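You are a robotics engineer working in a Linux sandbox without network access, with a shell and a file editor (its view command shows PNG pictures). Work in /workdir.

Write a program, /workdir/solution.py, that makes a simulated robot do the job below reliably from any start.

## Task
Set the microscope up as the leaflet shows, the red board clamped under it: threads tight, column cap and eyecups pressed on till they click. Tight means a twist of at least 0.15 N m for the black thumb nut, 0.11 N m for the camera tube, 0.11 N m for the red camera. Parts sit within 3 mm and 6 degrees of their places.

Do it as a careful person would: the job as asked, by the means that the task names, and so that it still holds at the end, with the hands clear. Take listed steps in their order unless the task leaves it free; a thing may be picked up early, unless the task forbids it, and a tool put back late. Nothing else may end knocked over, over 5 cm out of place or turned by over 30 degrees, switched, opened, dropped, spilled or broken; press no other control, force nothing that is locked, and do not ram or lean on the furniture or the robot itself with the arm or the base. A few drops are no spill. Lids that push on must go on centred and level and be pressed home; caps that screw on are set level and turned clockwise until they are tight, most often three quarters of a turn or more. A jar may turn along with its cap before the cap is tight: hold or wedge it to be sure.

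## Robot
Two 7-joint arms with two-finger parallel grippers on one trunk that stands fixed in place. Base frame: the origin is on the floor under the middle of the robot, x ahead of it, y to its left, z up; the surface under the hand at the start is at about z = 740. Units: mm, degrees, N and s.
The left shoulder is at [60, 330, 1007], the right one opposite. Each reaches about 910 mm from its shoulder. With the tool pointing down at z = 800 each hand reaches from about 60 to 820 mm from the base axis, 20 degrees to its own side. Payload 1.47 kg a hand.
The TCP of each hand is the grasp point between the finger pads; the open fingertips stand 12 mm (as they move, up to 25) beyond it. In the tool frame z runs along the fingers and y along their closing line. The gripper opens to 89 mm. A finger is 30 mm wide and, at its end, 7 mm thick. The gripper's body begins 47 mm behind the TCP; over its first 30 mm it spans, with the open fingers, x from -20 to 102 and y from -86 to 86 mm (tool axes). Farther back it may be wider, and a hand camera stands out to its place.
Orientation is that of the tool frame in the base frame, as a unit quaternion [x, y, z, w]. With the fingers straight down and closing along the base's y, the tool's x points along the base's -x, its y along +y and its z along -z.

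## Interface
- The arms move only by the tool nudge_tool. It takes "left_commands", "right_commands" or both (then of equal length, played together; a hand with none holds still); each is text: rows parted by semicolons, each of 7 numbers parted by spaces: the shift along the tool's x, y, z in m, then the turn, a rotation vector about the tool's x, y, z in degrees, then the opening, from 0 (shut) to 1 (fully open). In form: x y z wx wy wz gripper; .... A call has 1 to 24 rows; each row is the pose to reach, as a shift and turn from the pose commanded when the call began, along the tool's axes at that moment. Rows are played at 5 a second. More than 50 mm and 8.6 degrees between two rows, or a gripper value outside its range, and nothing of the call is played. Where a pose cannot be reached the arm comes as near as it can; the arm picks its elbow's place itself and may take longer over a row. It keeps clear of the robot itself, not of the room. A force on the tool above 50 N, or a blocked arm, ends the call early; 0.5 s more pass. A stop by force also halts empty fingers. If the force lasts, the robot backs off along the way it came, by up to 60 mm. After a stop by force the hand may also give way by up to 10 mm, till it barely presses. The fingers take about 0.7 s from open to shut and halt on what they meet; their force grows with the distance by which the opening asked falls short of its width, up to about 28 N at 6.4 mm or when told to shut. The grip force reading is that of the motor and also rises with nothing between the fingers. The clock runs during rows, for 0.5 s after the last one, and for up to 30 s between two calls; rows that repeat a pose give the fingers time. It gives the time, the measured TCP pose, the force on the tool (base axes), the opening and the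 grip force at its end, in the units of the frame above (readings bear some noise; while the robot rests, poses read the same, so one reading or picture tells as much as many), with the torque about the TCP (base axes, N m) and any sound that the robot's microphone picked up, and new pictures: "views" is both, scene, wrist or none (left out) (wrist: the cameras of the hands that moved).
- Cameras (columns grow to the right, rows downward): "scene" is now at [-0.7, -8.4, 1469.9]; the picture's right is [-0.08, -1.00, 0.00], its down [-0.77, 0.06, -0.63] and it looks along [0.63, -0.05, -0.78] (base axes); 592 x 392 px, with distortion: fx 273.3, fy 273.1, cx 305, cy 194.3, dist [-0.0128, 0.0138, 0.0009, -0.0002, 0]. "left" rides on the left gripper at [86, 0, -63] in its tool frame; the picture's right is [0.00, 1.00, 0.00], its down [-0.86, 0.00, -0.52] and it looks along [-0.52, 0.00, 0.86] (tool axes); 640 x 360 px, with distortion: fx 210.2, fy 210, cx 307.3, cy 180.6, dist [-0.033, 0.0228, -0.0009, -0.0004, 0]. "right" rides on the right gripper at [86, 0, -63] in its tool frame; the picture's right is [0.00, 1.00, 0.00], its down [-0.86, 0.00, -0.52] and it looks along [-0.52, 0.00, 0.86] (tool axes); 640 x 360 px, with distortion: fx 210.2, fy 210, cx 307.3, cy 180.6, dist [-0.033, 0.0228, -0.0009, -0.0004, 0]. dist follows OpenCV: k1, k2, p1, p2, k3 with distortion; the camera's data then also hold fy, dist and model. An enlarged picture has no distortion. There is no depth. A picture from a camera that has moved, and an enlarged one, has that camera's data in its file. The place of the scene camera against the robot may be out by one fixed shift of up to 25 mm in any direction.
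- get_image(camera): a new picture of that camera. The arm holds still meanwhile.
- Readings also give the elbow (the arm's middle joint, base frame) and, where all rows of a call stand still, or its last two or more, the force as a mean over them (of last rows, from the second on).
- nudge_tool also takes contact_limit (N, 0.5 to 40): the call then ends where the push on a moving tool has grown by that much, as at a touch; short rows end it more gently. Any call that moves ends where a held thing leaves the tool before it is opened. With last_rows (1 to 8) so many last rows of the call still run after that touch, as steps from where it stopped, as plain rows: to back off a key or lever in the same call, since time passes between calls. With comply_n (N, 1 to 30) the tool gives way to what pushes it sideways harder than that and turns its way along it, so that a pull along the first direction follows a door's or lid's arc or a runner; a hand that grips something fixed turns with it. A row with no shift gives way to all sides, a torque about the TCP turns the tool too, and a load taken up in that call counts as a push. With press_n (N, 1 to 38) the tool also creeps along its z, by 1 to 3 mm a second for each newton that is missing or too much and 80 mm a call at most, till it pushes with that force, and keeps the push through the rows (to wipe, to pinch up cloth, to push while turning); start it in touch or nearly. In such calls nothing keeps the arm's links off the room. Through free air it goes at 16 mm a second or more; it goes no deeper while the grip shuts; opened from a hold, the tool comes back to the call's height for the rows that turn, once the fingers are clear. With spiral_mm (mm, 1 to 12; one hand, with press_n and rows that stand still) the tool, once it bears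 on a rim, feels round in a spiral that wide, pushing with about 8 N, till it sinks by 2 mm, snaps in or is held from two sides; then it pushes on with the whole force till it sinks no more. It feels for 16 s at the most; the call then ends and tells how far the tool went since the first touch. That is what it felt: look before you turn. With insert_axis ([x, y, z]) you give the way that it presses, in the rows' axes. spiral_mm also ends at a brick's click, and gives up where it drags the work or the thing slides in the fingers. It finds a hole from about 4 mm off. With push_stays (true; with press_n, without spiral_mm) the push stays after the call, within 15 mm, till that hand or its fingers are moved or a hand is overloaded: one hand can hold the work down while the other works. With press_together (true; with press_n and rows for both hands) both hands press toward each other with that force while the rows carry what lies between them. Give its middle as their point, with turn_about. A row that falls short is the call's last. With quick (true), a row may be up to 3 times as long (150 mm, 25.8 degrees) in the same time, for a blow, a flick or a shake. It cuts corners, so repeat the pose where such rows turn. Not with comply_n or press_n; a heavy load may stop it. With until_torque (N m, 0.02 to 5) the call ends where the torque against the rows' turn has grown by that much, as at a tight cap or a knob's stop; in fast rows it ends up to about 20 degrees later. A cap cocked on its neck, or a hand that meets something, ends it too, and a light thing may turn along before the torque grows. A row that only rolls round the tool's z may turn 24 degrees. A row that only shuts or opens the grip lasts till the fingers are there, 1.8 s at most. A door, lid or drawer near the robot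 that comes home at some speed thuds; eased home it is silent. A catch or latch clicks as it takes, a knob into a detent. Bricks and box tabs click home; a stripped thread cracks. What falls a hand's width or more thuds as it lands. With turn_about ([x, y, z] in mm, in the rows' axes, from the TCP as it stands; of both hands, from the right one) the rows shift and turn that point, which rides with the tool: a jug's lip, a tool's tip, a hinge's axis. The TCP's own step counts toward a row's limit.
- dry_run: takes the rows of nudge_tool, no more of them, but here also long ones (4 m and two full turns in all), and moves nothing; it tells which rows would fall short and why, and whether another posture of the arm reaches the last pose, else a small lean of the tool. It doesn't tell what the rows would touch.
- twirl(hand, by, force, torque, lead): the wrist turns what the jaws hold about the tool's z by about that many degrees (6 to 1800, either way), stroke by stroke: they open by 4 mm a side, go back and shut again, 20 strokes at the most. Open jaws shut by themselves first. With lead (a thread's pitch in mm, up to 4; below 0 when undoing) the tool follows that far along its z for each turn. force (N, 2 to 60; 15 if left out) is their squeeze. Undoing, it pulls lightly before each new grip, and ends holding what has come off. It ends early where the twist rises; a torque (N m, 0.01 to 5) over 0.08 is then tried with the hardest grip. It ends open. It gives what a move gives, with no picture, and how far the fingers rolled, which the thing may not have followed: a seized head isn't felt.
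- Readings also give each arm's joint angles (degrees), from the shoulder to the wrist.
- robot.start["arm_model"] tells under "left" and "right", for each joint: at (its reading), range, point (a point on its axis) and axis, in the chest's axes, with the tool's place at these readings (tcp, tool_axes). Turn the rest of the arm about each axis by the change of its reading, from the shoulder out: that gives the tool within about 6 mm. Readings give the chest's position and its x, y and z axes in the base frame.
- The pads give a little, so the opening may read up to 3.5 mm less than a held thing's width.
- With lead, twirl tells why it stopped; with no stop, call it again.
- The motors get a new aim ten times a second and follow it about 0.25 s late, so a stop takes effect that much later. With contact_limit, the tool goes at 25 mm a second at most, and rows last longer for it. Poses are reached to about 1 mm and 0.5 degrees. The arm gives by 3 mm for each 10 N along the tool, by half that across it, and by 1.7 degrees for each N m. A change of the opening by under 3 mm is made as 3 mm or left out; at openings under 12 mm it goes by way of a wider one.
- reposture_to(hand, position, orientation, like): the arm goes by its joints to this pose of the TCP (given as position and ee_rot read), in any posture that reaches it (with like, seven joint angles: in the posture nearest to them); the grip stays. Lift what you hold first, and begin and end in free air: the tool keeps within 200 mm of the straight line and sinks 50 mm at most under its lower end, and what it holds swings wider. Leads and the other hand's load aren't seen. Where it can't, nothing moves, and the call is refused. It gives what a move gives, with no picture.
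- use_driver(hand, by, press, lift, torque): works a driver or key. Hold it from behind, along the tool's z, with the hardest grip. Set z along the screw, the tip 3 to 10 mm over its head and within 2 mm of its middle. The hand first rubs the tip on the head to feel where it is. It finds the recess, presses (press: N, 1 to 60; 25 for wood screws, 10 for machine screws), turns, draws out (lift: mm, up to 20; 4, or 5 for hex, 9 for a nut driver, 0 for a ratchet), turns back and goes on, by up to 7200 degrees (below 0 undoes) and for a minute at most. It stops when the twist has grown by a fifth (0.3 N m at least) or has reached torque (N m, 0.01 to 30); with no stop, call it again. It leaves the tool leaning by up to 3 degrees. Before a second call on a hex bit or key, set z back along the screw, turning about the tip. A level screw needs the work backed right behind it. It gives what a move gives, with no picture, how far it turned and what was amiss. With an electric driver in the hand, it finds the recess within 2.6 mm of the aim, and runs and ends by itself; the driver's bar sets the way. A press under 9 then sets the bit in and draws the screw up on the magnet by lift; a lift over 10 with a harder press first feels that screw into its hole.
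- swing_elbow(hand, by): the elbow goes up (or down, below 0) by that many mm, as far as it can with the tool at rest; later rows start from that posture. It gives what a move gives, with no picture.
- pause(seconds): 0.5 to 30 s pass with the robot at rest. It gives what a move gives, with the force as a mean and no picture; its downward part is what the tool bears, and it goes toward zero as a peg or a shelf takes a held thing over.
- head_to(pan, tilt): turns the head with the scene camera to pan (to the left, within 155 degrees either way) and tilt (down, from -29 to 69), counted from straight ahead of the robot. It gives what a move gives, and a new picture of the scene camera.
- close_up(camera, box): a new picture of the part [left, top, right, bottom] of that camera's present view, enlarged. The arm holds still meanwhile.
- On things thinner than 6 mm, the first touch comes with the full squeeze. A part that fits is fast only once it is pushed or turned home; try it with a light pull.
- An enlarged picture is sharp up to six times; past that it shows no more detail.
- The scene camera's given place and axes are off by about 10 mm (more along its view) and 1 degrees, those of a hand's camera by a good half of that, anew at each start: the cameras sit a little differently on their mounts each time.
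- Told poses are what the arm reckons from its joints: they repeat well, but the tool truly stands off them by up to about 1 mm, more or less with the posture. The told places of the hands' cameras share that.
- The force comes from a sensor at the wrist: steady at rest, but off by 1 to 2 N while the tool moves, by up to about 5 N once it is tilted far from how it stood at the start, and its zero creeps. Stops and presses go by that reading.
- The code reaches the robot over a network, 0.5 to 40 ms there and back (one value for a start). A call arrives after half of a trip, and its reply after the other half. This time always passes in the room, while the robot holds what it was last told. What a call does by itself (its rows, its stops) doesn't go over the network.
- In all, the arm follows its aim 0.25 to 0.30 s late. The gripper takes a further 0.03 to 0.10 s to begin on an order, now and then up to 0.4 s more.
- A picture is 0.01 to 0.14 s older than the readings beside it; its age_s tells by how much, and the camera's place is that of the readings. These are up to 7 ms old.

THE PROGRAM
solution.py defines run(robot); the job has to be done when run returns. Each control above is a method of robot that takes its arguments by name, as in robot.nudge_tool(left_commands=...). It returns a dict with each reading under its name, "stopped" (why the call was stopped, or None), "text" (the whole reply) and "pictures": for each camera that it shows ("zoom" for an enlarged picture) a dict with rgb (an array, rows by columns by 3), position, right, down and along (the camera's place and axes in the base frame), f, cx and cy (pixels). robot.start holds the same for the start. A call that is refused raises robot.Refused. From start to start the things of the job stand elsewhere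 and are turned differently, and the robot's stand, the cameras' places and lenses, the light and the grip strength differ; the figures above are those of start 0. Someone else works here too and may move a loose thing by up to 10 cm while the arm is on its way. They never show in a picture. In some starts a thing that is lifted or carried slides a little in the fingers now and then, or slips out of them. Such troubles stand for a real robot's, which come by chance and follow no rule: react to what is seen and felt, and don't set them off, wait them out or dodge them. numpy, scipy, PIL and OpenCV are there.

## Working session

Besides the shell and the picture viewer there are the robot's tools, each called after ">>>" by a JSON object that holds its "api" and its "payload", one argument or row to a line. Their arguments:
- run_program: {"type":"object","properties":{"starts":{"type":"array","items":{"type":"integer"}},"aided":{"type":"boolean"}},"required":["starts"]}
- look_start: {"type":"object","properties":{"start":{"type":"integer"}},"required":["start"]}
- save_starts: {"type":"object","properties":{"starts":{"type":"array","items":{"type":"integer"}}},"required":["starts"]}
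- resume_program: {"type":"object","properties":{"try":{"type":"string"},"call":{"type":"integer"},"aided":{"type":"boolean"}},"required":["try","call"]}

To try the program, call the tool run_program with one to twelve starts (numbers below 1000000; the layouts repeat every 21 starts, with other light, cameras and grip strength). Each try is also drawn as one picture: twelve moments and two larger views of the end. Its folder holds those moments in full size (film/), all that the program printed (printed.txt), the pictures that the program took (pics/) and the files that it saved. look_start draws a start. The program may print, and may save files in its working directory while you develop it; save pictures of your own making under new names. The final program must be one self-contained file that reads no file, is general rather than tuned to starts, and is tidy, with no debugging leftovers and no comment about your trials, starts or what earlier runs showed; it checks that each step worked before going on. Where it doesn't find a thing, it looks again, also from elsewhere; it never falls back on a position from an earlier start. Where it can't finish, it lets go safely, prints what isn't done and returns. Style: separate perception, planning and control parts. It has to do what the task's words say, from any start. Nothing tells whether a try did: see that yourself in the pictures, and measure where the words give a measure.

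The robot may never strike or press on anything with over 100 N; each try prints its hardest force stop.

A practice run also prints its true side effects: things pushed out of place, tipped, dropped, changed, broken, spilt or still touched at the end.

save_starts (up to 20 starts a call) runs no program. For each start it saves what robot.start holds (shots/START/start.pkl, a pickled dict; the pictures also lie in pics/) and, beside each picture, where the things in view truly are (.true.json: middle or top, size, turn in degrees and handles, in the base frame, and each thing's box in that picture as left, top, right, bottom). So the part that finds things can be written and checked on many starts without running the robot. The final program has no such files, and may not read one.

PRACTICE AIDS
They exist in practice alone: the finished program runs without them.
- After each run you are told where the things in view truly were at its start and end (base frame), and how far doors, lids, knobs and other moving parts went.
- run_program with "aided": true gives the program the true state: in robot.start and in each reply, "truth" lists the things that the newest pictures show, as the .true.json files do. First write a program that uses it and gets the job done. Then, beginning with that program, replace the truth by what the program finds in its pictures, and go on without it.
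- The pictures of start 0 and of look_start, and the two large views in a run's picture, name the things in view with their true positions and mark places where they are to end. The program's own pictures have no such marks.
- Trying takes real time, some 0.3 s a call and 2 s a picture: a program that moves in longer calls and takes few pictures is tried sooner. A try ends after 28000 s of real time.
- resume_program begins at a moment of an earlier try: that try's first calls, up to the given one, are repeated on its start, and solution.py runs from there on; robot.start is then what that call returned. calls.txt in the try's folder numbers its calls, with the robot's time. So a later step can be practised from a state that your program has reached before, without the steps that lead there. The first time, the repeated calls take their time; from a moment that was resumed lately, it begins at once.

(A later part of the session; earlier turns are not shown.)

```bash
cd /workdir; cat src/10_geometry.py src/20_parts.py
```

```text
from contextlib import suppress
from copy import copy
from dataclasses import dataclass, field, replace
from functools import cached_property, lru_cache
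from itertools import islice, product

import cv2
import numpy as np
from scipy.spatial import ConvexHull, cKDTree
from scipy.spatial.transform import Rotation

# =====================================================================================
# Geometry
# =====================================================================================

X, Y, Z = np.eye(3)


def unit(v):
    v = np.asarray(v, float)
    return v / np.maximum(np.linalg.norm(v, axis=-1, keepdims=True), 1e-9)


def pose(position=(0, 0, 0), rotation=None):
    matrix = np.eye(4)
    matrix[:3, 3] = position
    if rotation is not None:
        matrix[:3, :3] = rotation
    return matrix


def shift(x=0.0, y=0.0, z=0.0):
    return pose((x, y, z))


def turn(axis, degrees):
    return pose(rotation=Rotation.from_rotvec(unit(axis) * degrees, degrees=True).as_matrix())


def inverse(frame):
    return pose(-frame[:3, :3].T @ frame[:3, 3], frame[:3, :3].T)


def carry(frame, points):
    """The points, given in the frame, in the axes that the frame is given in."""
    return np.asarray(points, float) @ frame[:3, :3].T + frame[:3, 3]


def twist_of(frame):
    """Shift (mm) and rotation vector (degrees) of a frame."""
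    return np.r_[frame[:3, 3], Rotation.from_matrix(frame[:3, :3]).as_rotvec(degrees=True)]


def frame_of(twist):
    return pose(twist[:3], Rotation.from_rotvec(twist[3:], degrees=True).as_matrix())


def gap(first, second):
    """Distance and angle between two frames."""
    twist = twist_of(inverse(first) @ second)
    return np.linalg.norm(twist[:3]), np.linalg.norm(twist[3:])


def angle_between(a, b):
    return np.degrees(np.arccos(np.clip(unit(a) @ unit(b), -1, 1)))


def heading(vector):
    return np.degrees(np.arctan2(vector[1], vector[0]))


def moved(frame, offset):
    """The frame shifted along the base's axes."""
    return pose(offset) @ frame


def level_with(frame, model):
    """The frame shifted along the model's z to the model's height."""
    return moved(frame, model[:3, 2] * ((model - frame)[:3, 3] @ model[:3, 2]))


def blend(first, second, share):
    return first @ frame_of(twist_of(inverse(first) @ second) * share)


def aligned(frame, direction):
    """The frame turned the shortest way so that its z points along the direction."""
    axis = np.cross(frame[:3, 2], direction) + 1e-6 * frame[:3, 1]
    swing = turn(axis, angle_between(frame[:3, 2], direction))
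    return pose(frame[:3, 3], swing[:3, :3] @ frame[:3, :3])


def inside(outline, points):
    """How far each point lies inside the convex outline, seen from above."""
    sides = ConvexHull(outline[:, :2]).equations
    return -(points[..., :2] @ sides[:, :2].T + sides[:, 2]).max(axis=-1)


@dataclass
class Solid:
    """A prism along its z whose section is a rectangle with round corners."""
    paint: str
    half: tuple
    low: float
    high: float
    corner: float = 0.0
    fillet: float = 0.0
    bore: float = 0.0
    flare: float = 0.0
    frame: np.ndarray = field(default_factory=pose)
    round_bore: bool = False
    crisp: bool = True

    def outline(self, half, corner, spacing):
        """Points and outward normals all round a section."""
        points, normals = [], []
        for quarter in range(4):
            out, side = turn(Z, 90 * quarter)[:3, :2].T
            reach, width = half[quarter % 2], half[1 - quarter % 2] - corner
            count = int(round(2 * width / spacing))
            for along in (np.arange(count) + 0.5) / max(count, 1) * 2 - 1:
                points.append(out * reach + side * width * along)
                normals.append(out)
            count = int(round(corner * np.pi / 2 / spacing))
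            for angle in (np.arange(count) + 0.5) / max(count, 1) * np.pi / 2:
                normals.append(out * np.cos(angle) + side * np.sin(angle))
                points.append(out * (reach - corner) + side * width + corner * normals[-1])
        return np.reshape(points, (-1, 3)), np.reshape(normals, (-1, 3))

    def edges(self, spacing):
        """Rows of point, normals of the two faces that meet there, radius, and whether it is a dark outer edge."""
        dark = self.paint == 'dark'
        rows = []
        for level, up, grown in ((self.low, -1, 0.0), (self.high, 1, self.flare)):
            half = np.add(self.half, grown)
            for point, out in zip(*self.outline(half, max(self.corner + grown, 0), spacing)):
                inset = point + Z * level - self.fillet * (out + up * Z)
                rows.append([*inset, *out, *(up * Z), self.fillet, dark])
            if self.bore:
                bore = self.bore + grown
                for point, out in zip(*self.outline((bore, bore), bore * self.round_bore, spacing)):
                    rows.append([*(point + Z * level), *-out, *(up * Z), 0.0, False])
        count = int(round((self.high - self.low - 2 * self.fillet) / spacing))
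        for sx, sy, step in product((1, -1), (1, -1), range(count)):
            share = (step + 0.5) / count
            level = self.low + self.fillet + share * (self.high - self.low - 2 * self.fillet)
            x, y = np.subtract(self.half, self.corner) * (sx, sy)
            rows.append([x, y, level, *(sx * X), *(sy * Y), self.corner + self.flare * share, dark])
        return self.placed(np.reshape(rows, (-1, 11)), 2)

    def skin(self, spacing):
        """Rows of point and outward normal, spread evenly over the surface."""
        rows = []
        count = int(round((self.high - self.low) / spacing))
        for share in (np.arange(count) + 0.5) / max(count, 1):
            level, grown = Z * (self.low + share * (self.high - self.low)), self.flare * share
            points, out = self.outline(np.add(self.half, grown), max(self.corner + grown, 0), spacing)
            rows.append(np.c_[points + level, out])
            if self.bore:
                bore = self.bore + grown
                points, out = self.outline((bore, bore), bore * self.round_bore, spacing)
                rows.append(np.c_[points + level, -out])
        for level, up, grown in ((self.low, -1, 0.0), (self.high, 1, self.flare)):
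            counts = [max(1, int(round(2 * (h + grown) / spacing))) for h in self.half]
            axes = [((np.arange(n) + 0.5) / n * 2 - 1) * (h + grown) for n, h in zip(counts, self.half)]
            rows.append([[x, y, level, 0, 0, up] for x, y in product(*axes)])
        return self.placed(np.vstack(rows), 1)

    def corners(self):
        """Points whose convex hull is that of the solid."""
        ways = unit([(np.cos(angle), np.sin(angle), 0) for angle in np.radians(np.arange(7.5, 360, 15))])
        middles = np.sign(ways) * (*np.subtract(self.half, self.corner), 0)
        if not self.corner:
            ways = np.sign(ways)
        rims = [middles + ways * (self.corner + grown) + Z * level
                for level, grown in ((self.low, 0), (self.high, self.flare))]
        return carry(self.frame, np.unique(np.vstack(rims), axis=0))

    def placed(self, rows, directions):
        rows[:, :3] = carry(self.frame, rows[:, :3])
        for k in range(3, 3 + 3 * directions, 3):
            rows[:, k:k + 3] = rows[:, k:k + 3] @ self.frame[:3, :3].T
        return rows


def block(paint, length, width, low, high, x=0.0, y=0.0, frame=None, **more):
    frame = shift(x, y) if frame is None else frame
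    return Solid(paint, (length / 2, width / 2), low, high, frame=frame, **more)


def drum(paint, diameter, low, high, **more):
    return block(paint, diameter, diameter, low, high, corner=diameter / 2, round_bore=True, **more)


class Shape:
    """A union of solids, with its distance field, its edges and its surface."""

    def __init__(self, solids, spacing=3.0):
        self.solids, self.spacing = solids, spacing
        into = np.array([inverse(s.frame @ shift(z=(s.low + s.high) / 2)) for s in solids], np.float32)
        self.axes, self.origins = into[:, :3, :3].transpose(1, 0, 2), into[:, :3, 3].T
        self.sizes = np.array([(*s.half, (s.high - s.low) / 2, s.corner, s.fillet, s.bore, s.flare, s.round_bore)
                               for s in solids], np.float32).T

    def distance(self, points):
        """Signed distance of each point from the surface."""
        points = np.asarray(points, np.float32)
        x, y, z = (points @ self.axes[k].T + self.origins[k] for k in range(3))
        half_x, half_y, half_z, corner, fillet, bore, flare, round_bore = self.sizes
        grown = flare * np.clip(z / (2 * half_z) + 0.5, 0, 1)
        x, y = np.abs(x), np.abs(y)
        wall = self.beyond(x - half_x + corner, y - half_y + corner) - corner - grown
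        outer = self.beyond(wall + fillet, np.abs(z) - half_z + fillet) - fillet
        hole = bore + grown - np.where(round_bore, np.sqrt(x * x + y * y), np.maximum(x, y))
        return np.where(bore > 0, np.maximum(outer, hole), outer).min(axis=-1)

    @staticmethod
    def beyond(a, b):
        return np.sqrt(np.maximum(a, 0) ** 2 + np.maximum(b, 0) ** 2) + np.minimum(np.maximum(a, b), 0)

    @cached_property
    def edges(self):
        return np.vstack([s.edges(self.spacing) for s in self.solids if s.crisp])

    @cached_property
    def skin(self):
        """Points, normals and paints of the outer surface."""
        rows = [s.skin(self.spacing) for s in self.solids]
        paints = np.repeat([s.paint for s in self.solids], [len(r) for r in rows])
        points, normals = np.hsplit(np.vstack(rows), 2)
        outer = (self.distance(points + 0.4 * normals) > 0.2) & (self.distance(points) < 1.0)
        return points[outer], normals[outer], paints[outer]

    @cached_property
    def centre(self):
        return (self.skin[0].min(axis=0) + self.skin[0].max(axis=0)) / 2

    @cached_property
    def radius(self):
        return np.linalg.norm(self.skin[0] - self.centre, axis=1).max() + self.spacing / 2

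    @cached_property
    def hull(self):
        points = np.vstack([solid.corners() for solid in self.solids])
        return points[ConvexHull(points).vertices]

    def stable_ups(self):
        """The directions, in its own frame, that point up when it lies on a face of its hull."""
        grid = np.random.default_rng(0).uniform(self.hull.min(axis=0), self.hull.max(axis=0), (20000, 3))
        middle = grid[self.distance(grid) < 0].mean(axis=0)
        hull = ConvexHull(self.hull, qhull_options='QJ')
        for corners, out in zip(self.hull[hull.simplices], hull.equations[:, :3]):
            spans = np.cross(corners - middle, np.roll(corners, 1, axis=0) - middle) @ out
            if spans.min() * spans.max() >= 0 and abs(spans.sum()) > 20:
                yield -out

    def hides(self, points, eye):
        """Which of the points the shape hides from the eye, all in its own frame."""
        rays = unit(eye - points)
        nearest = np.einsum('ij,ij->i', self.centre - points, rays)
        miss = np.linalg.norm(points + rays * nearest[:, None] - self.centre, axis=1)
        end = np.minimum(nearest + self.radius, np.linalg.norm(eye - points, axis=1))
        way = np.maximum(nearest - self.radius, 0.5)
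        hidden = np.zeros(len(points), bool)
        going = np.flatnonzero((miss < self.radius) & (way < end))
        while len(going):
            room = self.distance(points[going] + rays[going] * way[going, None])
            hidden[going] = room < 0
            way[going] += np.maximum(room, 0.8 + 0.06 * way[going].clip(max=30))
            going = going[(room >= 0) & (way[going] < end[going])]
        return hidden


@dataclass(eq=False)
class Body:
    """A shape at a place."""
    shape: Shape
    frame: np.ndarray

    @property
    def centre(self):
        return carry(self.frame, self.shape.centre)

    def distance(self, points):
        return self.shape.distance(carry(inverse(self.frame), points))

    def hides(self, points, eye):
        into = inverse(self.frame)
        return self.shape.hides(carry(into, points), carry(into, eye))
# =====================================================================================
# The things: shapes in mm, each with its origin under its axis and x toward the column
# =====================================================================================

TABLE = 740.0
TOPS = TABLE + np.array([0, 6, 13, 20])
SIDES = (1, -1)
CORNERS = list(product(SIDES, SIDES))

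DECK, COLUMN_X, COLUMN_TOP, SOCKET_Y, STUD_Y = 20.0, 97.0, 216.0, 96.0, 44.0
PORT = shift(17.4, 0, 62)
MOUTHS = [shift(-46.7, 31 * side, 81.7) @ turn(Y, -30) for side in SIDES]

BASE = Shape([
    block('pale', 190, 240, 3.5, DECK, x=35, corner=16),
    block('pale', 48, 48, DECK, 27, x=COLUMN_X),
    block('pale', 42, 42, 27, 30, x=COLUMN_X),
    block('metal', 26, 26, 30, COLUMN_TOP, x=COLUMN_X, fillet=1),
    *(solid for a, b in CORNERS for solid in (
        block('dark', 3, 16, DECK, 24.7, x=29 * a, y=56.5 * b),
        block('dark', 16, 3, DECK, 24.7, x=18.5 * a, y=67 * b),
        block('dark', 3.4, 25, DECK, 35.7, x=14.7 * b, y=SOCKET_Y * a),
        block('dark', 25, 3.4, DECK, 35.7, y=SOCKET_Y * a + 14.7 * b)))], spacing=4)
HOLDER = Shape([
    block('blue', 52, 128, 0, 14, fillet=0.8),
    *(drum('metal', 6, 14, 35, y=STUD_Y * a, fillet=1) for a in SIDES),
    *(block('blue', 2, 9, 14, 20.3, x=9.5 * a, y=56 * b) for a, b in CORNERS)])
BOARD = Shape([
    block('red', 34, 62, 0, 1.8, corner=3),
    block('dark', 14, 14, 1.8, 3.2, y=13),
    block('metal', 22, 22, 1.8, 4, y=-9, corner=1.5)], spacing=2)
CLAMP = Shape([
    block('metal', 16, 34, 0, 8, fillet=0.8, bore=4, round_bore=True),
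    drum('dark', 8, 1, 7, crisp=False)], spacing=2)
NUT = Shape([drum('dark', 17, 0, 3.8, bore=3.2), drum('dark', 24, 3.8, 13, bore=3.2, fillet=0.8)], spacing=2)
SLEEVE = Shape([block('dark', 38, 38, 0, 110, bore=15.3, fillet=0.4), block('dark', 33, 33, 2.2, 107.8, bore=13.5)])
ARM = Shape([
    block('pale', 52, 52, 0, 60, bore=15.2, fillet=0.6),
    block('pale', 38, 40.5, 9, 31, x=-45, fillet=0.6),
    drum('dark', 74, 12.4, 31, x=-COLUMN_X, bore=27.4, fillet=0.6),
    *(drum('dark', 34, 26.7, 40.6, frame=shift(-41, 0, 16.4) @ turn(X, 90 * a), fillet=1.2) for a in SIDES),
    *(block('pale', 11, 3.8, 31, 39, x=-54.6, y=9.2 * a) for a in SIDES)])
CAP = Shape([block('dark', 34, 34, 0, 14), block('dark', 34, 34, 14, 16, flare=-2)], spacing=2)
ZOOM = Shape([
    drum('dark', 47.5, 0, 9.4, fillet=0.8),
    drum('pale', 54, 9.4, 49, fillet=3),
    drum('pale', 65.5, 49, 54, fillet=0.8),
    drum('dark', 56.4, 54, 86),
    block('pale', 46, 46, 86, 107.5, bore=18.8, fillet=0.3),
    block('red', 16, 9.4, 49, 53, x=38, fillet=0.5)])
HEAD = Shape([
    block('pale', 34, 34, 0, 19, fillet=1),
    block('pale', 61, 54, 19, 58, x=9, corner=6, fillet=6),
    block('pale', 31, 98, 22, 37, x=-27.3, corner=7, fillet=7),
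    drum('dark', 30, -4, 0, frame=PORT),
    drum('metal', 20, 0, 7, frame=PORT, fillet=1.2),
    *(drum('dark', 30, -24.4, 0, frame=mouth, bore=12.5) for mouth in MOUTHS),
    *(drum('pale', 34.4, -44.4, -24.4, frame=mouth, fillet=1) for mouth in MOUTHS)])
EYEPIECE = Shape([
    drum('metal', 23, 0, 20, fillet=1.2),
    drum('dark', 30, 20, 24.4),
    drum('pale', 30, 24.4, 26.4),
    drum('dark', 30, 26.4, 42, fillet=0.5),
    drum('dark', 24, 42, 47.8, fillet=1.4),
    drum('glass', 17, 47.8, 48)], spacing=2)
EYECUP = Shape([drum('dark', 31, 0, 14, flare=2.5, bore=13)], spacing=2)
TUBE = Shape([drum('dark', 29, 0, 35, fillet=0.6), drum('metal', 20, 35, 41.5, fillet=1.2)], spacing=2)
CAMERA = Shape([drum('metal', 30, 0, 7.3), block('red', 46, 46, 7.3, 43, corner=3, fillet=3)])
LAMP = Shape([
    block('metal', 24, 24, 0, 38, corner=0.5),
    drum('dark', 6.6, 38, 75),
    drum('dark', 6.6, 0, 20, frame=shift(z=75) @ turn(Y, 45), crisp=False),
    drum('dark', 18, -10, 10, frame=shift(25, 0, 80) @ turn(Y, 124), fillet=2)], spacing=2)

TRAY = Shape([block('grey', 137, 290, 0, 6), *(drum('grey', 5, 6, 15, x=-34, y=y) for y in (63, 119))], spacing=4)
NEST = Shape([
    block('grey', 128, 108, 0, 6),
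    block('dark', 36, 36, 6, 6.5, x=22, crisp=False),
    *(block('grey', 8.7, 35, 6, 23, frame=shift(22) @ turn(Z, side) @ shift(22)) for side in range(0, 360, 90))],
    spacing=4)
REST = Shape([block('grey', 190, 95, 0, 6), block('grey', 30, 77, 6, 19, x=-46)], spacing=4)
LEAFLET = Shape([
    block('print', 3, 414, 0, 315, frame=turn(Y, 19)),
    block('print', 120, 414, 0, 150, frame=turn(Y, 19) @ shift(61.5), crisp=False)], spacing=6)


@dataclass(eq=False)
class Kind:
    name: str
    shape: Shape
    symmetry: int = 1
    loose: bool = True
    perches: tuple = (3,)
    tilts: tuple = (0,)
    reversible: bool = False
    soft: bool = False

    ROUND = 24

    @property
    def turns(self):
        """The turns about z that leave it looking the same."""
        return [turn(Z, 360 * k / self.symmetry) for k in range(self.symmetry)]

    @cached_property
    def rests(self):
        """Its stable attitudes on a level top, upright first, as frames under its centre."""
        ups = [Z]
        for up in self.shape.stable_ups() if self.loose else ():
            if min(angle_between(one, other) for one in self.alike(up) for other in ups) > 20:
                ups.append(up)
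        tipped = [inverse(aligned(pose(), up)) for up in ups]
        lowest = [carry(tip, self.shape.hull)[:, 2].min() if self.loose else 0.0 for tip in tipped]
        middle = self.shape.skin[0].mean(axis=0)
        return [shift(*-carry(tip, middle)[:2], -low) @ tip for tip, low in zip(tipped, lowest)]

    @cached_property
    def ups(self):
        """All the directions, in its own frame, that point up in a stable attitude."""
        return np.array([up for rest in self.rests for up in self.alike(rest[2, :3])])

    def alike(self, direction):
        return [carry(spin, direction * (1, side, side)) for spin in self.turns for side in SIDES[:1 + self.reversible]]

    def levelled(self, frame):
        """The frame turned about the thing's middle into the nearest stable attitude."""
        up, middle = frame[:3, :3] @ self.ups[(self.ups @ frame[2, :3]).argmax()], pose(carry(frame, self.shape.centre))
        return middle @ inverse(aligned(pose(), up)) @ inverse(middle) @ frame

    def unrest(self, frame):
        """By how many degrees it is out of the nearest stable attitude."""
        return gap(frame, self.levelled(frame))[1]

    def righted(self, frame):
        """The same place: with z up if the thing is the same upside down, and with y level if it is round."""
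        if self.reversible and frame[2, 2] < 0:
            frame = frame @ pose(self.shape.centre) @ turn(X, 180) @ pose(-self.shape.centre)
        return frame @ turn(Z, heading(frame[2])) if self.symmetry == self.ROUND else frame

    def oddness(self, frame):
        """By how many degrees its tilt differs from the ways in which it mostly lies."""
        return np.abs(np.subtract(self.tilts, angle_between(frame[:3, 2], Z))).min()

    def nearest(self, frame, model):
        """The frame for the same place that is most like the model."""
        if self.reversible and frame[:3, 2] @ model[:3, 2] < 0:
            frame = frame @ pose(self.shape.centre) @ turn(X, 180) @ pose(-self.shape.centre)
        if self.symmetry == self.ROUND:
            return frame @ turn(Z, heading(model[:3, 0] @ frame[:3, :3]))
        return min((frame @ spin for spin in self.turns), key=lambda like: gap(like, model)[1])

    def apart(self, first, second):
        """Distance and angle between two of its places, whichever way it is turned."""
        distance = np.linalg.norm(carry(first, self.shape.centre) - carry(second, self.shape.centre))
        if self.symmetry == self.ROUND:
            return distance, angle_between(first[:3, 2], second[:3, 2])
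        return distance, min(gap(first @ spin, second)[1] for spin in self.turns)


class Thing(Body):
    def __init__(self, kind, frame):
        super().__init__(kind.shape, frame)
        self.kind = kind


KINDS = {kind.name: kind for kind in [
    Kind('base', BASE, loose=False),
    Kind('leaflet', LEAFLET, loose=False),
    Kind('tray', TRAY, loose=False),
    Kind('nest', NEST, loose=False),
    Kind('rest', REST, loose=False),
    Kind('holder', HOLDER, 2),
    Kind('board', BOARD, perches=(2, 13)),
    Kind('clamp', CLAMP, 2, perches=(2, 13), reversible=True),
    Kind('nut', NUT, Kind.ROUND),
    Kind('sleeve', SLEEVE, 4, reversible=True),
    Kind('arm', ARM),
    Kind('cap', CAP, 4),
    Kind('zoom', ZOOM),
    Kind('head', HEAD, tilts=(0, 34)),
    Kind('eyepiece', EYEPIECE, Kind.ROUND),
    Kind('eyecup', EYECUP, Kind.ROUND, soft=True),
    Kind('tube', TUBE, Kind.ROUND, tilts=(0, 90)),
    Kind('camera', CAMERA, 4),
    Kind('lamp', LAMP)]}

HAND_CAMERA = shift(86.17, 0, -62.26) @ turn(Y, -31.13) @ turn(Z, 90)
WIDEST = 88.8


def fingertip(width):
    """How far the fingertips stand beyond the TCP at this opening."""
    return np.sqrt(55 ** 2 - (width / 2 - 8.93) ** 2) - 29.74


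def finger_solids(width):
    solids = []
    for side in SIDES:
        pad = shift(0, side * width / 2, fingertip(width)) @ turn(X, -90 * side)
        solids += [block('dark', 29.3, 38, 0, 1.95, frame=pad @ shift(y=20.1 * side), corner=3),
                   block('dark', 32, 40, 1.95, 6.9, frame=pad @ shift(y=20 * side), corner=3.9),
                   block('dark', 17.9, 36, 6.9, 11.7, frame=pad @ shift(y=25.4 * side), corner=4)]
    return solids
```

```bash
cd /workdir; cat src/45_scene.py; cat dev/harness.py dev/lc.sh dev/lg.sh
```

```text
# =====================================================================================
# Perception: what is known of the table, kept up to date by close looks
# =====================================================================================

FIXTURES = [kind for kind in KINDS.values() if not kind.loose]


class Scene:
    def __init__(self):
        self.things, self.placed, self.sighted, self.outline = [], {}, set(), None

    def others(self, *things):
        return [thing for thing in self.things if thing not in things]

    def loose(self, kind):
        return [thing for thing in self.things if thing.kind is kind and thing not in self.placed.values()]

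    def evidence(self, views, explained):
        evidence = [Evidence(view, self.outline) for view in views]
        for item, body in product(evidence, explained):
            item.explain(body)
        return evidence

    def find_fixtures(self, views, finger_views):
        """Finds the table and what stands fixed on it, and with their help how the cameras sit."""
        cameras = {view.camera for view in views}
        for camera in cameras:
            camera.table_colour = table_colour_of([view for view in views if view.camera is camera])
            calibrate_mount([view for view in finger_views if view.camera is camera])
        self.outline = table_outline(self.evidence(views, ()))
        evidence = self.evidence(views, ())
        self.things = [guess.thing for guess in find_things(FIXTURES, evidence, self.outline)]
        self.placed = {thing.kind.name: thing for thing in self.things if thing.kind.name == 'base'}
        flat = [thing for thing in self.things if thing.kind.name != 'leaflet']
        sightings = [(thing, view) for thing in flat for view in views_of(thing, evidence, len(views))]
        sightings += [(view.cover[0], view.uncovered()) for view in finger_views]
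        unknowns = [FreeMount(camera.mount) for camera in cameras]
        unknowns += [FreeBody([thing], (8, 8, 0.5, 0.1, 0.1, 3)) for thing in flat]
        fit_edges(sightings, unknowns, stages=COARSE_TO_FINE + COARSE_TO_FINE[-1:])

    def find_loose(self, kinds, views):
        """Keeps the loose things that are still where they were and seeks the rest; tells whether all are sure."""
        fixed = [thing for thing in self.things if not thing.kind.loose or thing in self.placed.values()]
        evidence, missing, kept, unsure = self.evidence(views, fixed), list(kinds), [], []
        for thing in self.others(*fixed):
            guess = best_of([Guess(Thing(thing.kind, thing.frame))], evidence, self.others(thing))
            still = thing.kind.apart(thing.frame, guess.thing.frame)[0] < 4
            if still and guess.support * guess.poise > Guess.SURE and guess.share > 0.1:
                kept.append(thing)
                missing.remove(thing.kind)
            else:
                unsure.append(replace(guess, thing=thing))
        for item, thing in product(evidence, kept):
            item.explain(thing)
        found = find_things(missing, evidence, self.outline, fixed + kept)
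        for guess in found:
            self.settle(guess.thing, guess.thing.centre + Z)
        elsewhere = [old for old in unsure if all(
            new.thing.kind is not old.thing.kind or old.thing.kind.apart(old.thing.frame, new.thing.frame)[0] > 12
            for new in found)]
        ranked = [(guess.support, guess.thing) for guess in found]
        ranked += [(max(old.support * old.poise, Guess.SURE * (old.thing in self.sighted)), old.thing) for old in elsewhere]
        doubts = 0
        for support, thing in sorted(ranked, key=lambda item: -item[0]):
            if thing.kind in missing:
                missing.remove(thing.kind)
                kept.append(thing)
                doubts += support < Guess.SURE
        self.things = fixed + kept
        return not missing and not doubts

    def settle(self, thing, eye):
        """Takes a thing that is seen nearly in a stable attitude, or nearly on a top, to be so; gives its slack."""
        slack = np.array([1.5, 1.5, 1.5, 2, 2, 2.0])
        if thing.kind.unrest(thing.frame) < 3:
            thing.frame, slack[3:5] = thing.kind.levelled(thing.frame), 0.01
        corners = carry(thing.frame, thing.shape.hull)
        foot = corners[corners[:, 2] < corners[:, 2].min() + 0.3].mean(axis=0)
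        fixtures = [other for other in self.things if not other.kind.loose]
        tops = [top for top in TOPS if all(other.distance([[*foot[:2], top + 4]])[0] > -1.5 for other in fixtures)]
        rise = min((top - corners[:, 2].min() for top in tops), key=abs, default=np.inf)
        if -3.5 < rise < 6:
            sight = unit(eye - thing.centre)
            thing.frame, slack[2] = moved(thing.frame, sight * rise / max(sight[2], 0.5)), 0.05
        return slack

    def refit(self, thing, views):
        """Fits a lying thing to close views; tells whether it is there."""
        def worth(guess):
            return guess.support * guess.poise

        kind, others, guesses = thing.kind, self.others(thing), []
        evidence = self.evidence(views, others)
        for frame in [thing.frame, kind.levelled(thing.frame)][:1 + (kind.unrest(thing.frame) > 1.5)]:
            trial = Thing(kind, frame)
            support = scout_edges([trial], views, np.array([2.5, 2.5, 1.5, 1.5, 1.5, 3]), others)
            guesses.append(Guess(trial, support=support).weigh(evidence).prop(others))
        guess = max(guesses, key=worth)
        if worth(guess) < Guess.CLEAR:
            rivals = variants(kind, thing.frame, evidence, True)
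            best_of(rivals, evidence, others)
            guess = max([guess, *(rival for rival in rivals if worth(rival) > 1.15 * worth(guess))], key=worth)
        if guess.support < (Guess.FAIR if guess.share > 0.02 else Guess.CLEAR):
            return False
        thing.frame = kind.righted(guess.thing.frame)
        scout_edges([thing], views[-1:], self.settle(thing, views[-1].eye), others)
        self.sighted.add(thing)
        return True

    def refit_held(self, thing, view):
        """Fits a thing between the pads, where it can only have slid or turned; tells whether it is seen."""
        tool, others, expected, best = view.tool, self.others(thing), thing.frame, 0.0
        for scale, slide in ((1, 0), (2.5, 0), (1, 4), (1, 10)):
            trial = Thing(thing.kind, expected)
            if slide:
                spread = (slide, 0, slide, 0, 2 * slide, 0)
                trial.frame = climb(trial.shape, trial.frame, self.evidence([view], others), spread, axes=tool[:3, :3])
            spread = np.array([2 * scale, 0.3, scale, 0.3, 2 * scale, 0.3])
            support = scout_edges([trial], [view], spread, others, tool)
            if support > max(1.2 * best, Guess.SURE if slide else Guess.LIKELY):
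                best, thing.frame = support, trial.frame
            if best > Guess.CLEAR:
                break
        return best > 0

    def refit_stand(self, views):
        """Fits what has been set up so far, as a whole; tells whether it is there."""
        stand = list(self.placed.values())
        base = stand[0].frame
        upright = shift(*base[:2, 3], TABLE) @ turn(Z, heading(base[:3, 0])) @ inverse(base)
        expected, best = [upright @ thing.frame for thing in stand], 0.0
        for scale in (1, 3, 8):
            trials = [Thing(thing.kind, frame) for thing, frame in zip(stand, expected)]
            spread = np.array([2 * scale, 2 * scale, 0.1, 0.02, 0.02, 0.7 * scale])
            support = scout_edges(trials, views, spread, self.others(*stand))
            if support > max(1.2 * best, Guess.LIKELY):
                best = support
                for thing, trial in zip(stand, trials):
                    thing.frame = trial.frame
            if best > Guess.SURE:
                break
        return best > 0

    def refit_placed(self, things, views, play):
        """Fits a thing on the microscope, with those that it bears, within its play (mm; across, along its z)."""
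        spread = np.array([play[0], play[0], play[1], 1.2 * play[0], 1.2 * play[0], 1.5 * play[0]])
        return scout_edges(things, views, spread, self.others(*things), things[0].frame @ pose(things[0].shape.centre))


# ---------------- development harness (not part of the final program) ----------------
import pickle as _pk, base64 as _b64, time as _tm, traceback as _tb, zlib as _z
np.set_printoptions(precision=1, suppress=True, linewidth=200)
class _Dev:
    n = 0; replies = []; states = {}; shots = []; f = None; t0 = _tm.time(); job = None; npic = 0; quiet = False; hush = False
def say(*a):
    if _Dev.f: _print(*a, file=_Dev.f, flush=True)
def _v(a, k=1): return '(' + ' '.join('%.*f' % (k, x) for x in a) + ')'
class _Rec:
    def __init__(s, robot): s.robot = robot; s.start = robot.start; s.Refused = robot.Refused
    def __getattr__(s, name):
        def call(**k):
            _Dev.n += 1
            try: r = getattr(s.robot, name)(**k)
            except s.Refused as e:
                _Dev.replies.append((name, k, str(e))); say('  #%d REFUSED' % _Dev.n, name, e); raise
            q = dict(r); q['pictures'] = {c: {a: b for a, b in p.items() if a != 'rgb'} for c, p in r.get('pictures', {}).items()}
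            _Dev.replies.append((name, k, q))
            if name == 'close_up':
                _Dev.npic += 1; r['pictures']['zoom']['index'] = _Dev.npic - 1
            h = k.get('hand') or ('left' if 'left_commands' in k else 'right' if 'right_commands' in k else None)
            if h and h + '_position' in r and not _Dev.hush:
                extra = [l for l in r['text'].split('\n') if l and not l.startswith(('left_', 'right_', 'time', 'chest', 'head pan')) and 'joints allow' not in l]
                opts = {a: b for a, b in k.items() if not a.endswith('commands') and a not in ('hand', 'position', 'orientation', 'like', 'insert_axis')}
                say('  #%d t%.0f %s %s%s p%s F%s T%s w%.1f g%.0f %s %s' % (_Dev.n, r['time'], name[:5], h[0], k.get(h + '_commands', '').count(';') + 1, _v(r[h + '_position']), _v(r[h + '_wrist_force']), _v(r[h + '_ft_torque'], 2), r[h + '_grip_width'], r[h + '_grip_force'], opts or '', ' | '.join(extra).replace('the force on the tool changed by as much as was asked; the commanded pose now lies on the row\'s line, as far along as the tool got', 'TOUCH')[:400]))
            return r
        return call
def _state(job):
    sc = job.scene
    return dict(n=_Dev.n, npic=_Dev.npic, things=[(t.kind.name, t.frame.tolist()) for t in sc.things], placed={k: sc.things.index(t) for k, t in sc.placed.items()}, outline=sc.outline.tolist(),
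                hands=[dict(mount=h.camera.mount.tolist(), colour=h.camera.table_colour.tolist(), aim=h.aim.tolist(), opening=h.opening, offset=h.camera.offset.tolist(), focal=h.camera.focal, middle=h.camera.middle.tolist()) for h in job.hands.values()], surveys=job.surveys)
def _restore(job, st):
    sc = job.scene; sc.things = [Thing(KINDS[n], np.array(f)) for n, f in st['things']]; sc.placed = {k: sc.things[i] for k, i in st['placed'].items()}; sc.outline = np.array(st['outline'])
    for h, d in zip(job.hands.values(), st['hands']):
        h.camera.mount[:] = d['mount']; h.camera.table_colour = np.array(d['colour']); h.aim = np.array(d['aim']); h.opening = d['opening']; h.camera.offset = np.array(d['offset']); h.camera.focal = d['focal']; h.camera.middle = np.array(d['middle'])
    _Dev.n = st['n']; job.surveys = st.get('surveys', 1)
_vinit = View.__init__
def _vi(s, picture, *a):
    _vinit(s, picture, *a); s.index = picture.get('index'); s.meta = ({**{k: v for k, v in picture.items() if k != 'rgb'}, 'position': s.told[:3, 3]}, a[1])
View.__init__ = _vi
_fit = fit_edges
def fit_edges(*a, **k):
    _Dev.q = _fit(*a, **k); _Dev.qs.append(_Dev.q); return _Dev.q
_Dev.qs = []
def _shot(tag, views, things, prior=None):
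    for v in views: _Dev.shots.append(dict(tag=tag, n=_Dev.n, index=v.index, meta=v.meta, mount=v.mount.copy(), colour=v.camera.table_colour, prior=prior, things=[(t.kind.name, t.frame.copy()) for t in things], others=[(t.kind.name, t.frame.copy()) for t in _Dev.job.scene.others(*things)]))
def _wrap(cls, name):
    def deco(f):
        if not hasattr(cls, name): return
        old = getattr(cls, name)
        def new(*a, **k):
            _Dev.qs = []; return f(old, *a, **k)
        setattr(cls, name, new)
    return deco
def _qs(): return 'q' + _v(_Dev.qs[-9:], 2)
@_wrap(Scene, 'refit')
def _(old, s, thing, views):
    f = thing.frame.copy(); r = old(s, thing, views); _shot('lie ' + thing.kind.name, views[-1:], [thing], (f, len(views)))
    say(' refit', thing.kind.name, r, _v(thing.centre), 'tilt %.1f' % angle_between(thing.frame[:3, 2], Z), 'd', _v(thing.centre - carry(f, thing.shape.centre)), 'a%.1f' % thing.kind.apart(f, thing.frame)[1], _qs(), 'shot', len(_Dev.shots) - 1); return r
@_wrap(Scene, 'refit_held')
def _(old, s, thing, view):
    f = thing.frame.copy(); r = old(s, thing, view); _shot('held ' + thing.kind.name, [view], [thing], f)
    say(' held', r, _v(twist_of(inverse(view.tool) @ thing.frame @ inverse(f) @ view.tool)), _qs(), 'shot', len(_Dev.shots) - 1); return r
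@_wrap(Scene, 'refit_stand')
def _(old, s, views):
    r = old(s, views); _shot('stand', views, list(s.placed.values()))
    say(' stand', r, 'base', _v(twist_of(s.placed['base'].frame)), _qs(), 'shot', len(_Dev.shots) - 1); return r
@_wrap(Scene, 'refit_placed')
def _(old, s, things, views, play):
    thing = things[0]; f = thing.frame.copy(); r = old(s, things, views, play); _shot('placed', views[-1:] if play[0] > 2 else views[:1], things, f)
    say(' placed', thing.kind.name, _v(twist_of(inverse(f) @ thing.frame)), _qs(), 'shot', len(_Dev.shots) - 1); return r
_ti = Trouble.__init__
def _tinit(s, *a): _ti(s, *a); say(' !! TROUBLE', *a); 0
Trouble.__init__ = _tinit
_print = print
def print(*a): _print(_Dev.n, *a)
_Dev.step = ''
@_wrap(Scene, 'find_loose')
def _(old, s, kinds, views):
    t = _tm.time(); r = old(s, kinds, views); _shot('survey', views, s.things)
    say(' survey %.0fs' % (_tm.time() - t), r, len(s.things), '; '.join('%s%s t%.0f' % (t.kind.name, _v(t.centre, 0), angle_between(t.frame[:3, 2], Z)) for t in s.things if t not in s.placed.values()), 'shot', len(_Dev.shots) - 1)
    say(' mounts', [_v(twist_of(h.camera.mount), 2) for h in _Dev.job.hands.values()]); return r
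def _desc(l):
    def v(x):
        s = l.limb.state(x.tool); return '(%d,%d,%d l%d r%d o%d)' % (*x.frame[:3, 3], np.hypot(*s[3:5]), l.limb.roll(x.tool)[1], x.opening)
    return '%s w%d g%d/%.1f %s>%s' % (l.limb.name, l.grasp.width, angle_between(l.grasp.tool[:3, 2], -Z), l.grasp.cost, v(l.pick), v(l.put))
@_wrap(Planner, 'first_leg')
def _(old, s, thing, *a, **k):
    t = _tm.time(); r = old(s, thing, *a, **k); say(' plan %.1fs' % (_tm.time() - t), thing.kind.name, r and _desc(r)); return r
_lower = lower
def lower(*a):
    r = _lower(*a); say(' lower left %.1f' % r); return r
_insert = insert
def insert(hand, target, axis, *a):
    r = _insert(hand, target, axis, *a); say(' insert', r, _v(hand.frame[:3, 3] - target[:3, 3])); return r
@_wrap(Screwing, 'run')
def _(old, s):
    _Dev.hush = True; s.log = []; n = _Dev.n; z = s.start.copy()
    try: return old(s)
    finally:
        _Dev.hush = False; say(' screw calls %d-%d' % (n, _Dev.n), 'strokes', len(s.log), 'angle %.0f' % s.angle, 'went', _v(carry(inverse(z), s.start[:3, 3])), 'twists', ' '.join('%.0f' % (100 * t) for t in s.twists[-60:]), 'F', ' '.join(s.log[:2] + s.log[-3:]))
@_wrap(Screwing, 'regrip')
def _(old, s):
    s.log.append(_v(s.hand.force - s.free, 0)); return old(s)
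@_wrap(Job, 'check')
def _(old, s, hand, thing, step):
    f = thing.frame.copy(); seat = s.scene.placed[step.parent].frame @ step.seat; lw = globals()['level_with']; seen = []
    def spy(a, b): seen.append(a); return lw(a, b)
    globals()['level_with'] = spy
    try: return old(s, hand, thing, step)
    finally:
        globals()['level_with'] = lw; g = seen[-1] if len(seen) > 1 else thing.frame
        say(' check', 'felt', _v(twist_of(inverse(seat) @ thing.kind.nearest(f, seat))), 'seen', _v(twist_of(inverse(seat) @ thing.kind.nearest(g, seat))), 'at', _v(thing.centre))
@_wrap(Job, 'do')
def _(old, s, step):
    if step.name in s.scene.placed: return True
    _Dev.step = step.name; _Dev.states.setdefault(step.name, _state(s)); say('== %s  call %d  real %.0fs' % (step.name, _Dev.n, _tm.time() - _Dev.t0))
    if step.name == UNTIL: raise SystemExit
    return old(s, step)
@_wrap(Job, '__init__')
def _(old, s, robot):
    old(s, robot); _Dev.job = s
@_wrap(Job, 'first_survey')
def _(old, s):
    return _restore(s, STATE) if STATE else old(s)
_run = run
def run(robot):
    if not _Dev.f: _Dev.f = open('log.txt', 'w')
    rec = _Rec(robot); start = dict(robot.start)
    if STATE: start['pictures'] = {n: dict(f=210, cx=320, cy=180, position=np.zeros(3)) for n in ('left', 'right')}; rec.start = start
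    try: _run(rec)
    except SystemExit: pass
    except Exception: say(_tb.format_exc()); print(_tb.format_exc()[-300:])
    finally:
        start['pictures'] = {c: {a: b for a, b in p.items() if a != 'rgb'} for c, p in start['pictures'].items()}
        if not _Dev.quiet: _pk.dump(dict(start=start, replies=_Dev.replies, states=_Dev.states, shots=_Dev.shots, resumed=STATE), open('rec.pkl', 'wb'))
        print('calls', _Dev.n, 'placed', len(_Dev.job.scene.placed) - 1, 'real %.0fs' % (_tm.time() - _Dev.t0))
#!/bin/bash
# condensed log: drops free moves
W=${W:-230} ./lg.sh "$1" "$2" "$3" | grep -v "repos\|mounts\|survey [0-9]" | awk '/^  #/ && !/[{|]/ && !/ [lr]1 / {next} {print}' | sed "s/stops so far: [0-9]*, the hardest at [0-9]* N//; s/{'contact_limit': \([0-9]*\)}/c\1/; s/stopped in row \([0-9]*\) ([a-z]* hand):/row\1/; s/ nudge//; s/ shot / s/" | cut -c1-${W:-230}
#!/bin/bash
# lg.sh RUN [from-pattern] [to-pattern]
f=$(ls -d /workdir/runs/$1* | head -1)/log.txt
sed -n "/${2:-== }/,/${3:-ZZZZ}/p" $f | grep -v '^ *File\|^    \|^Traceback' | cut -c1-${W:-300}
```

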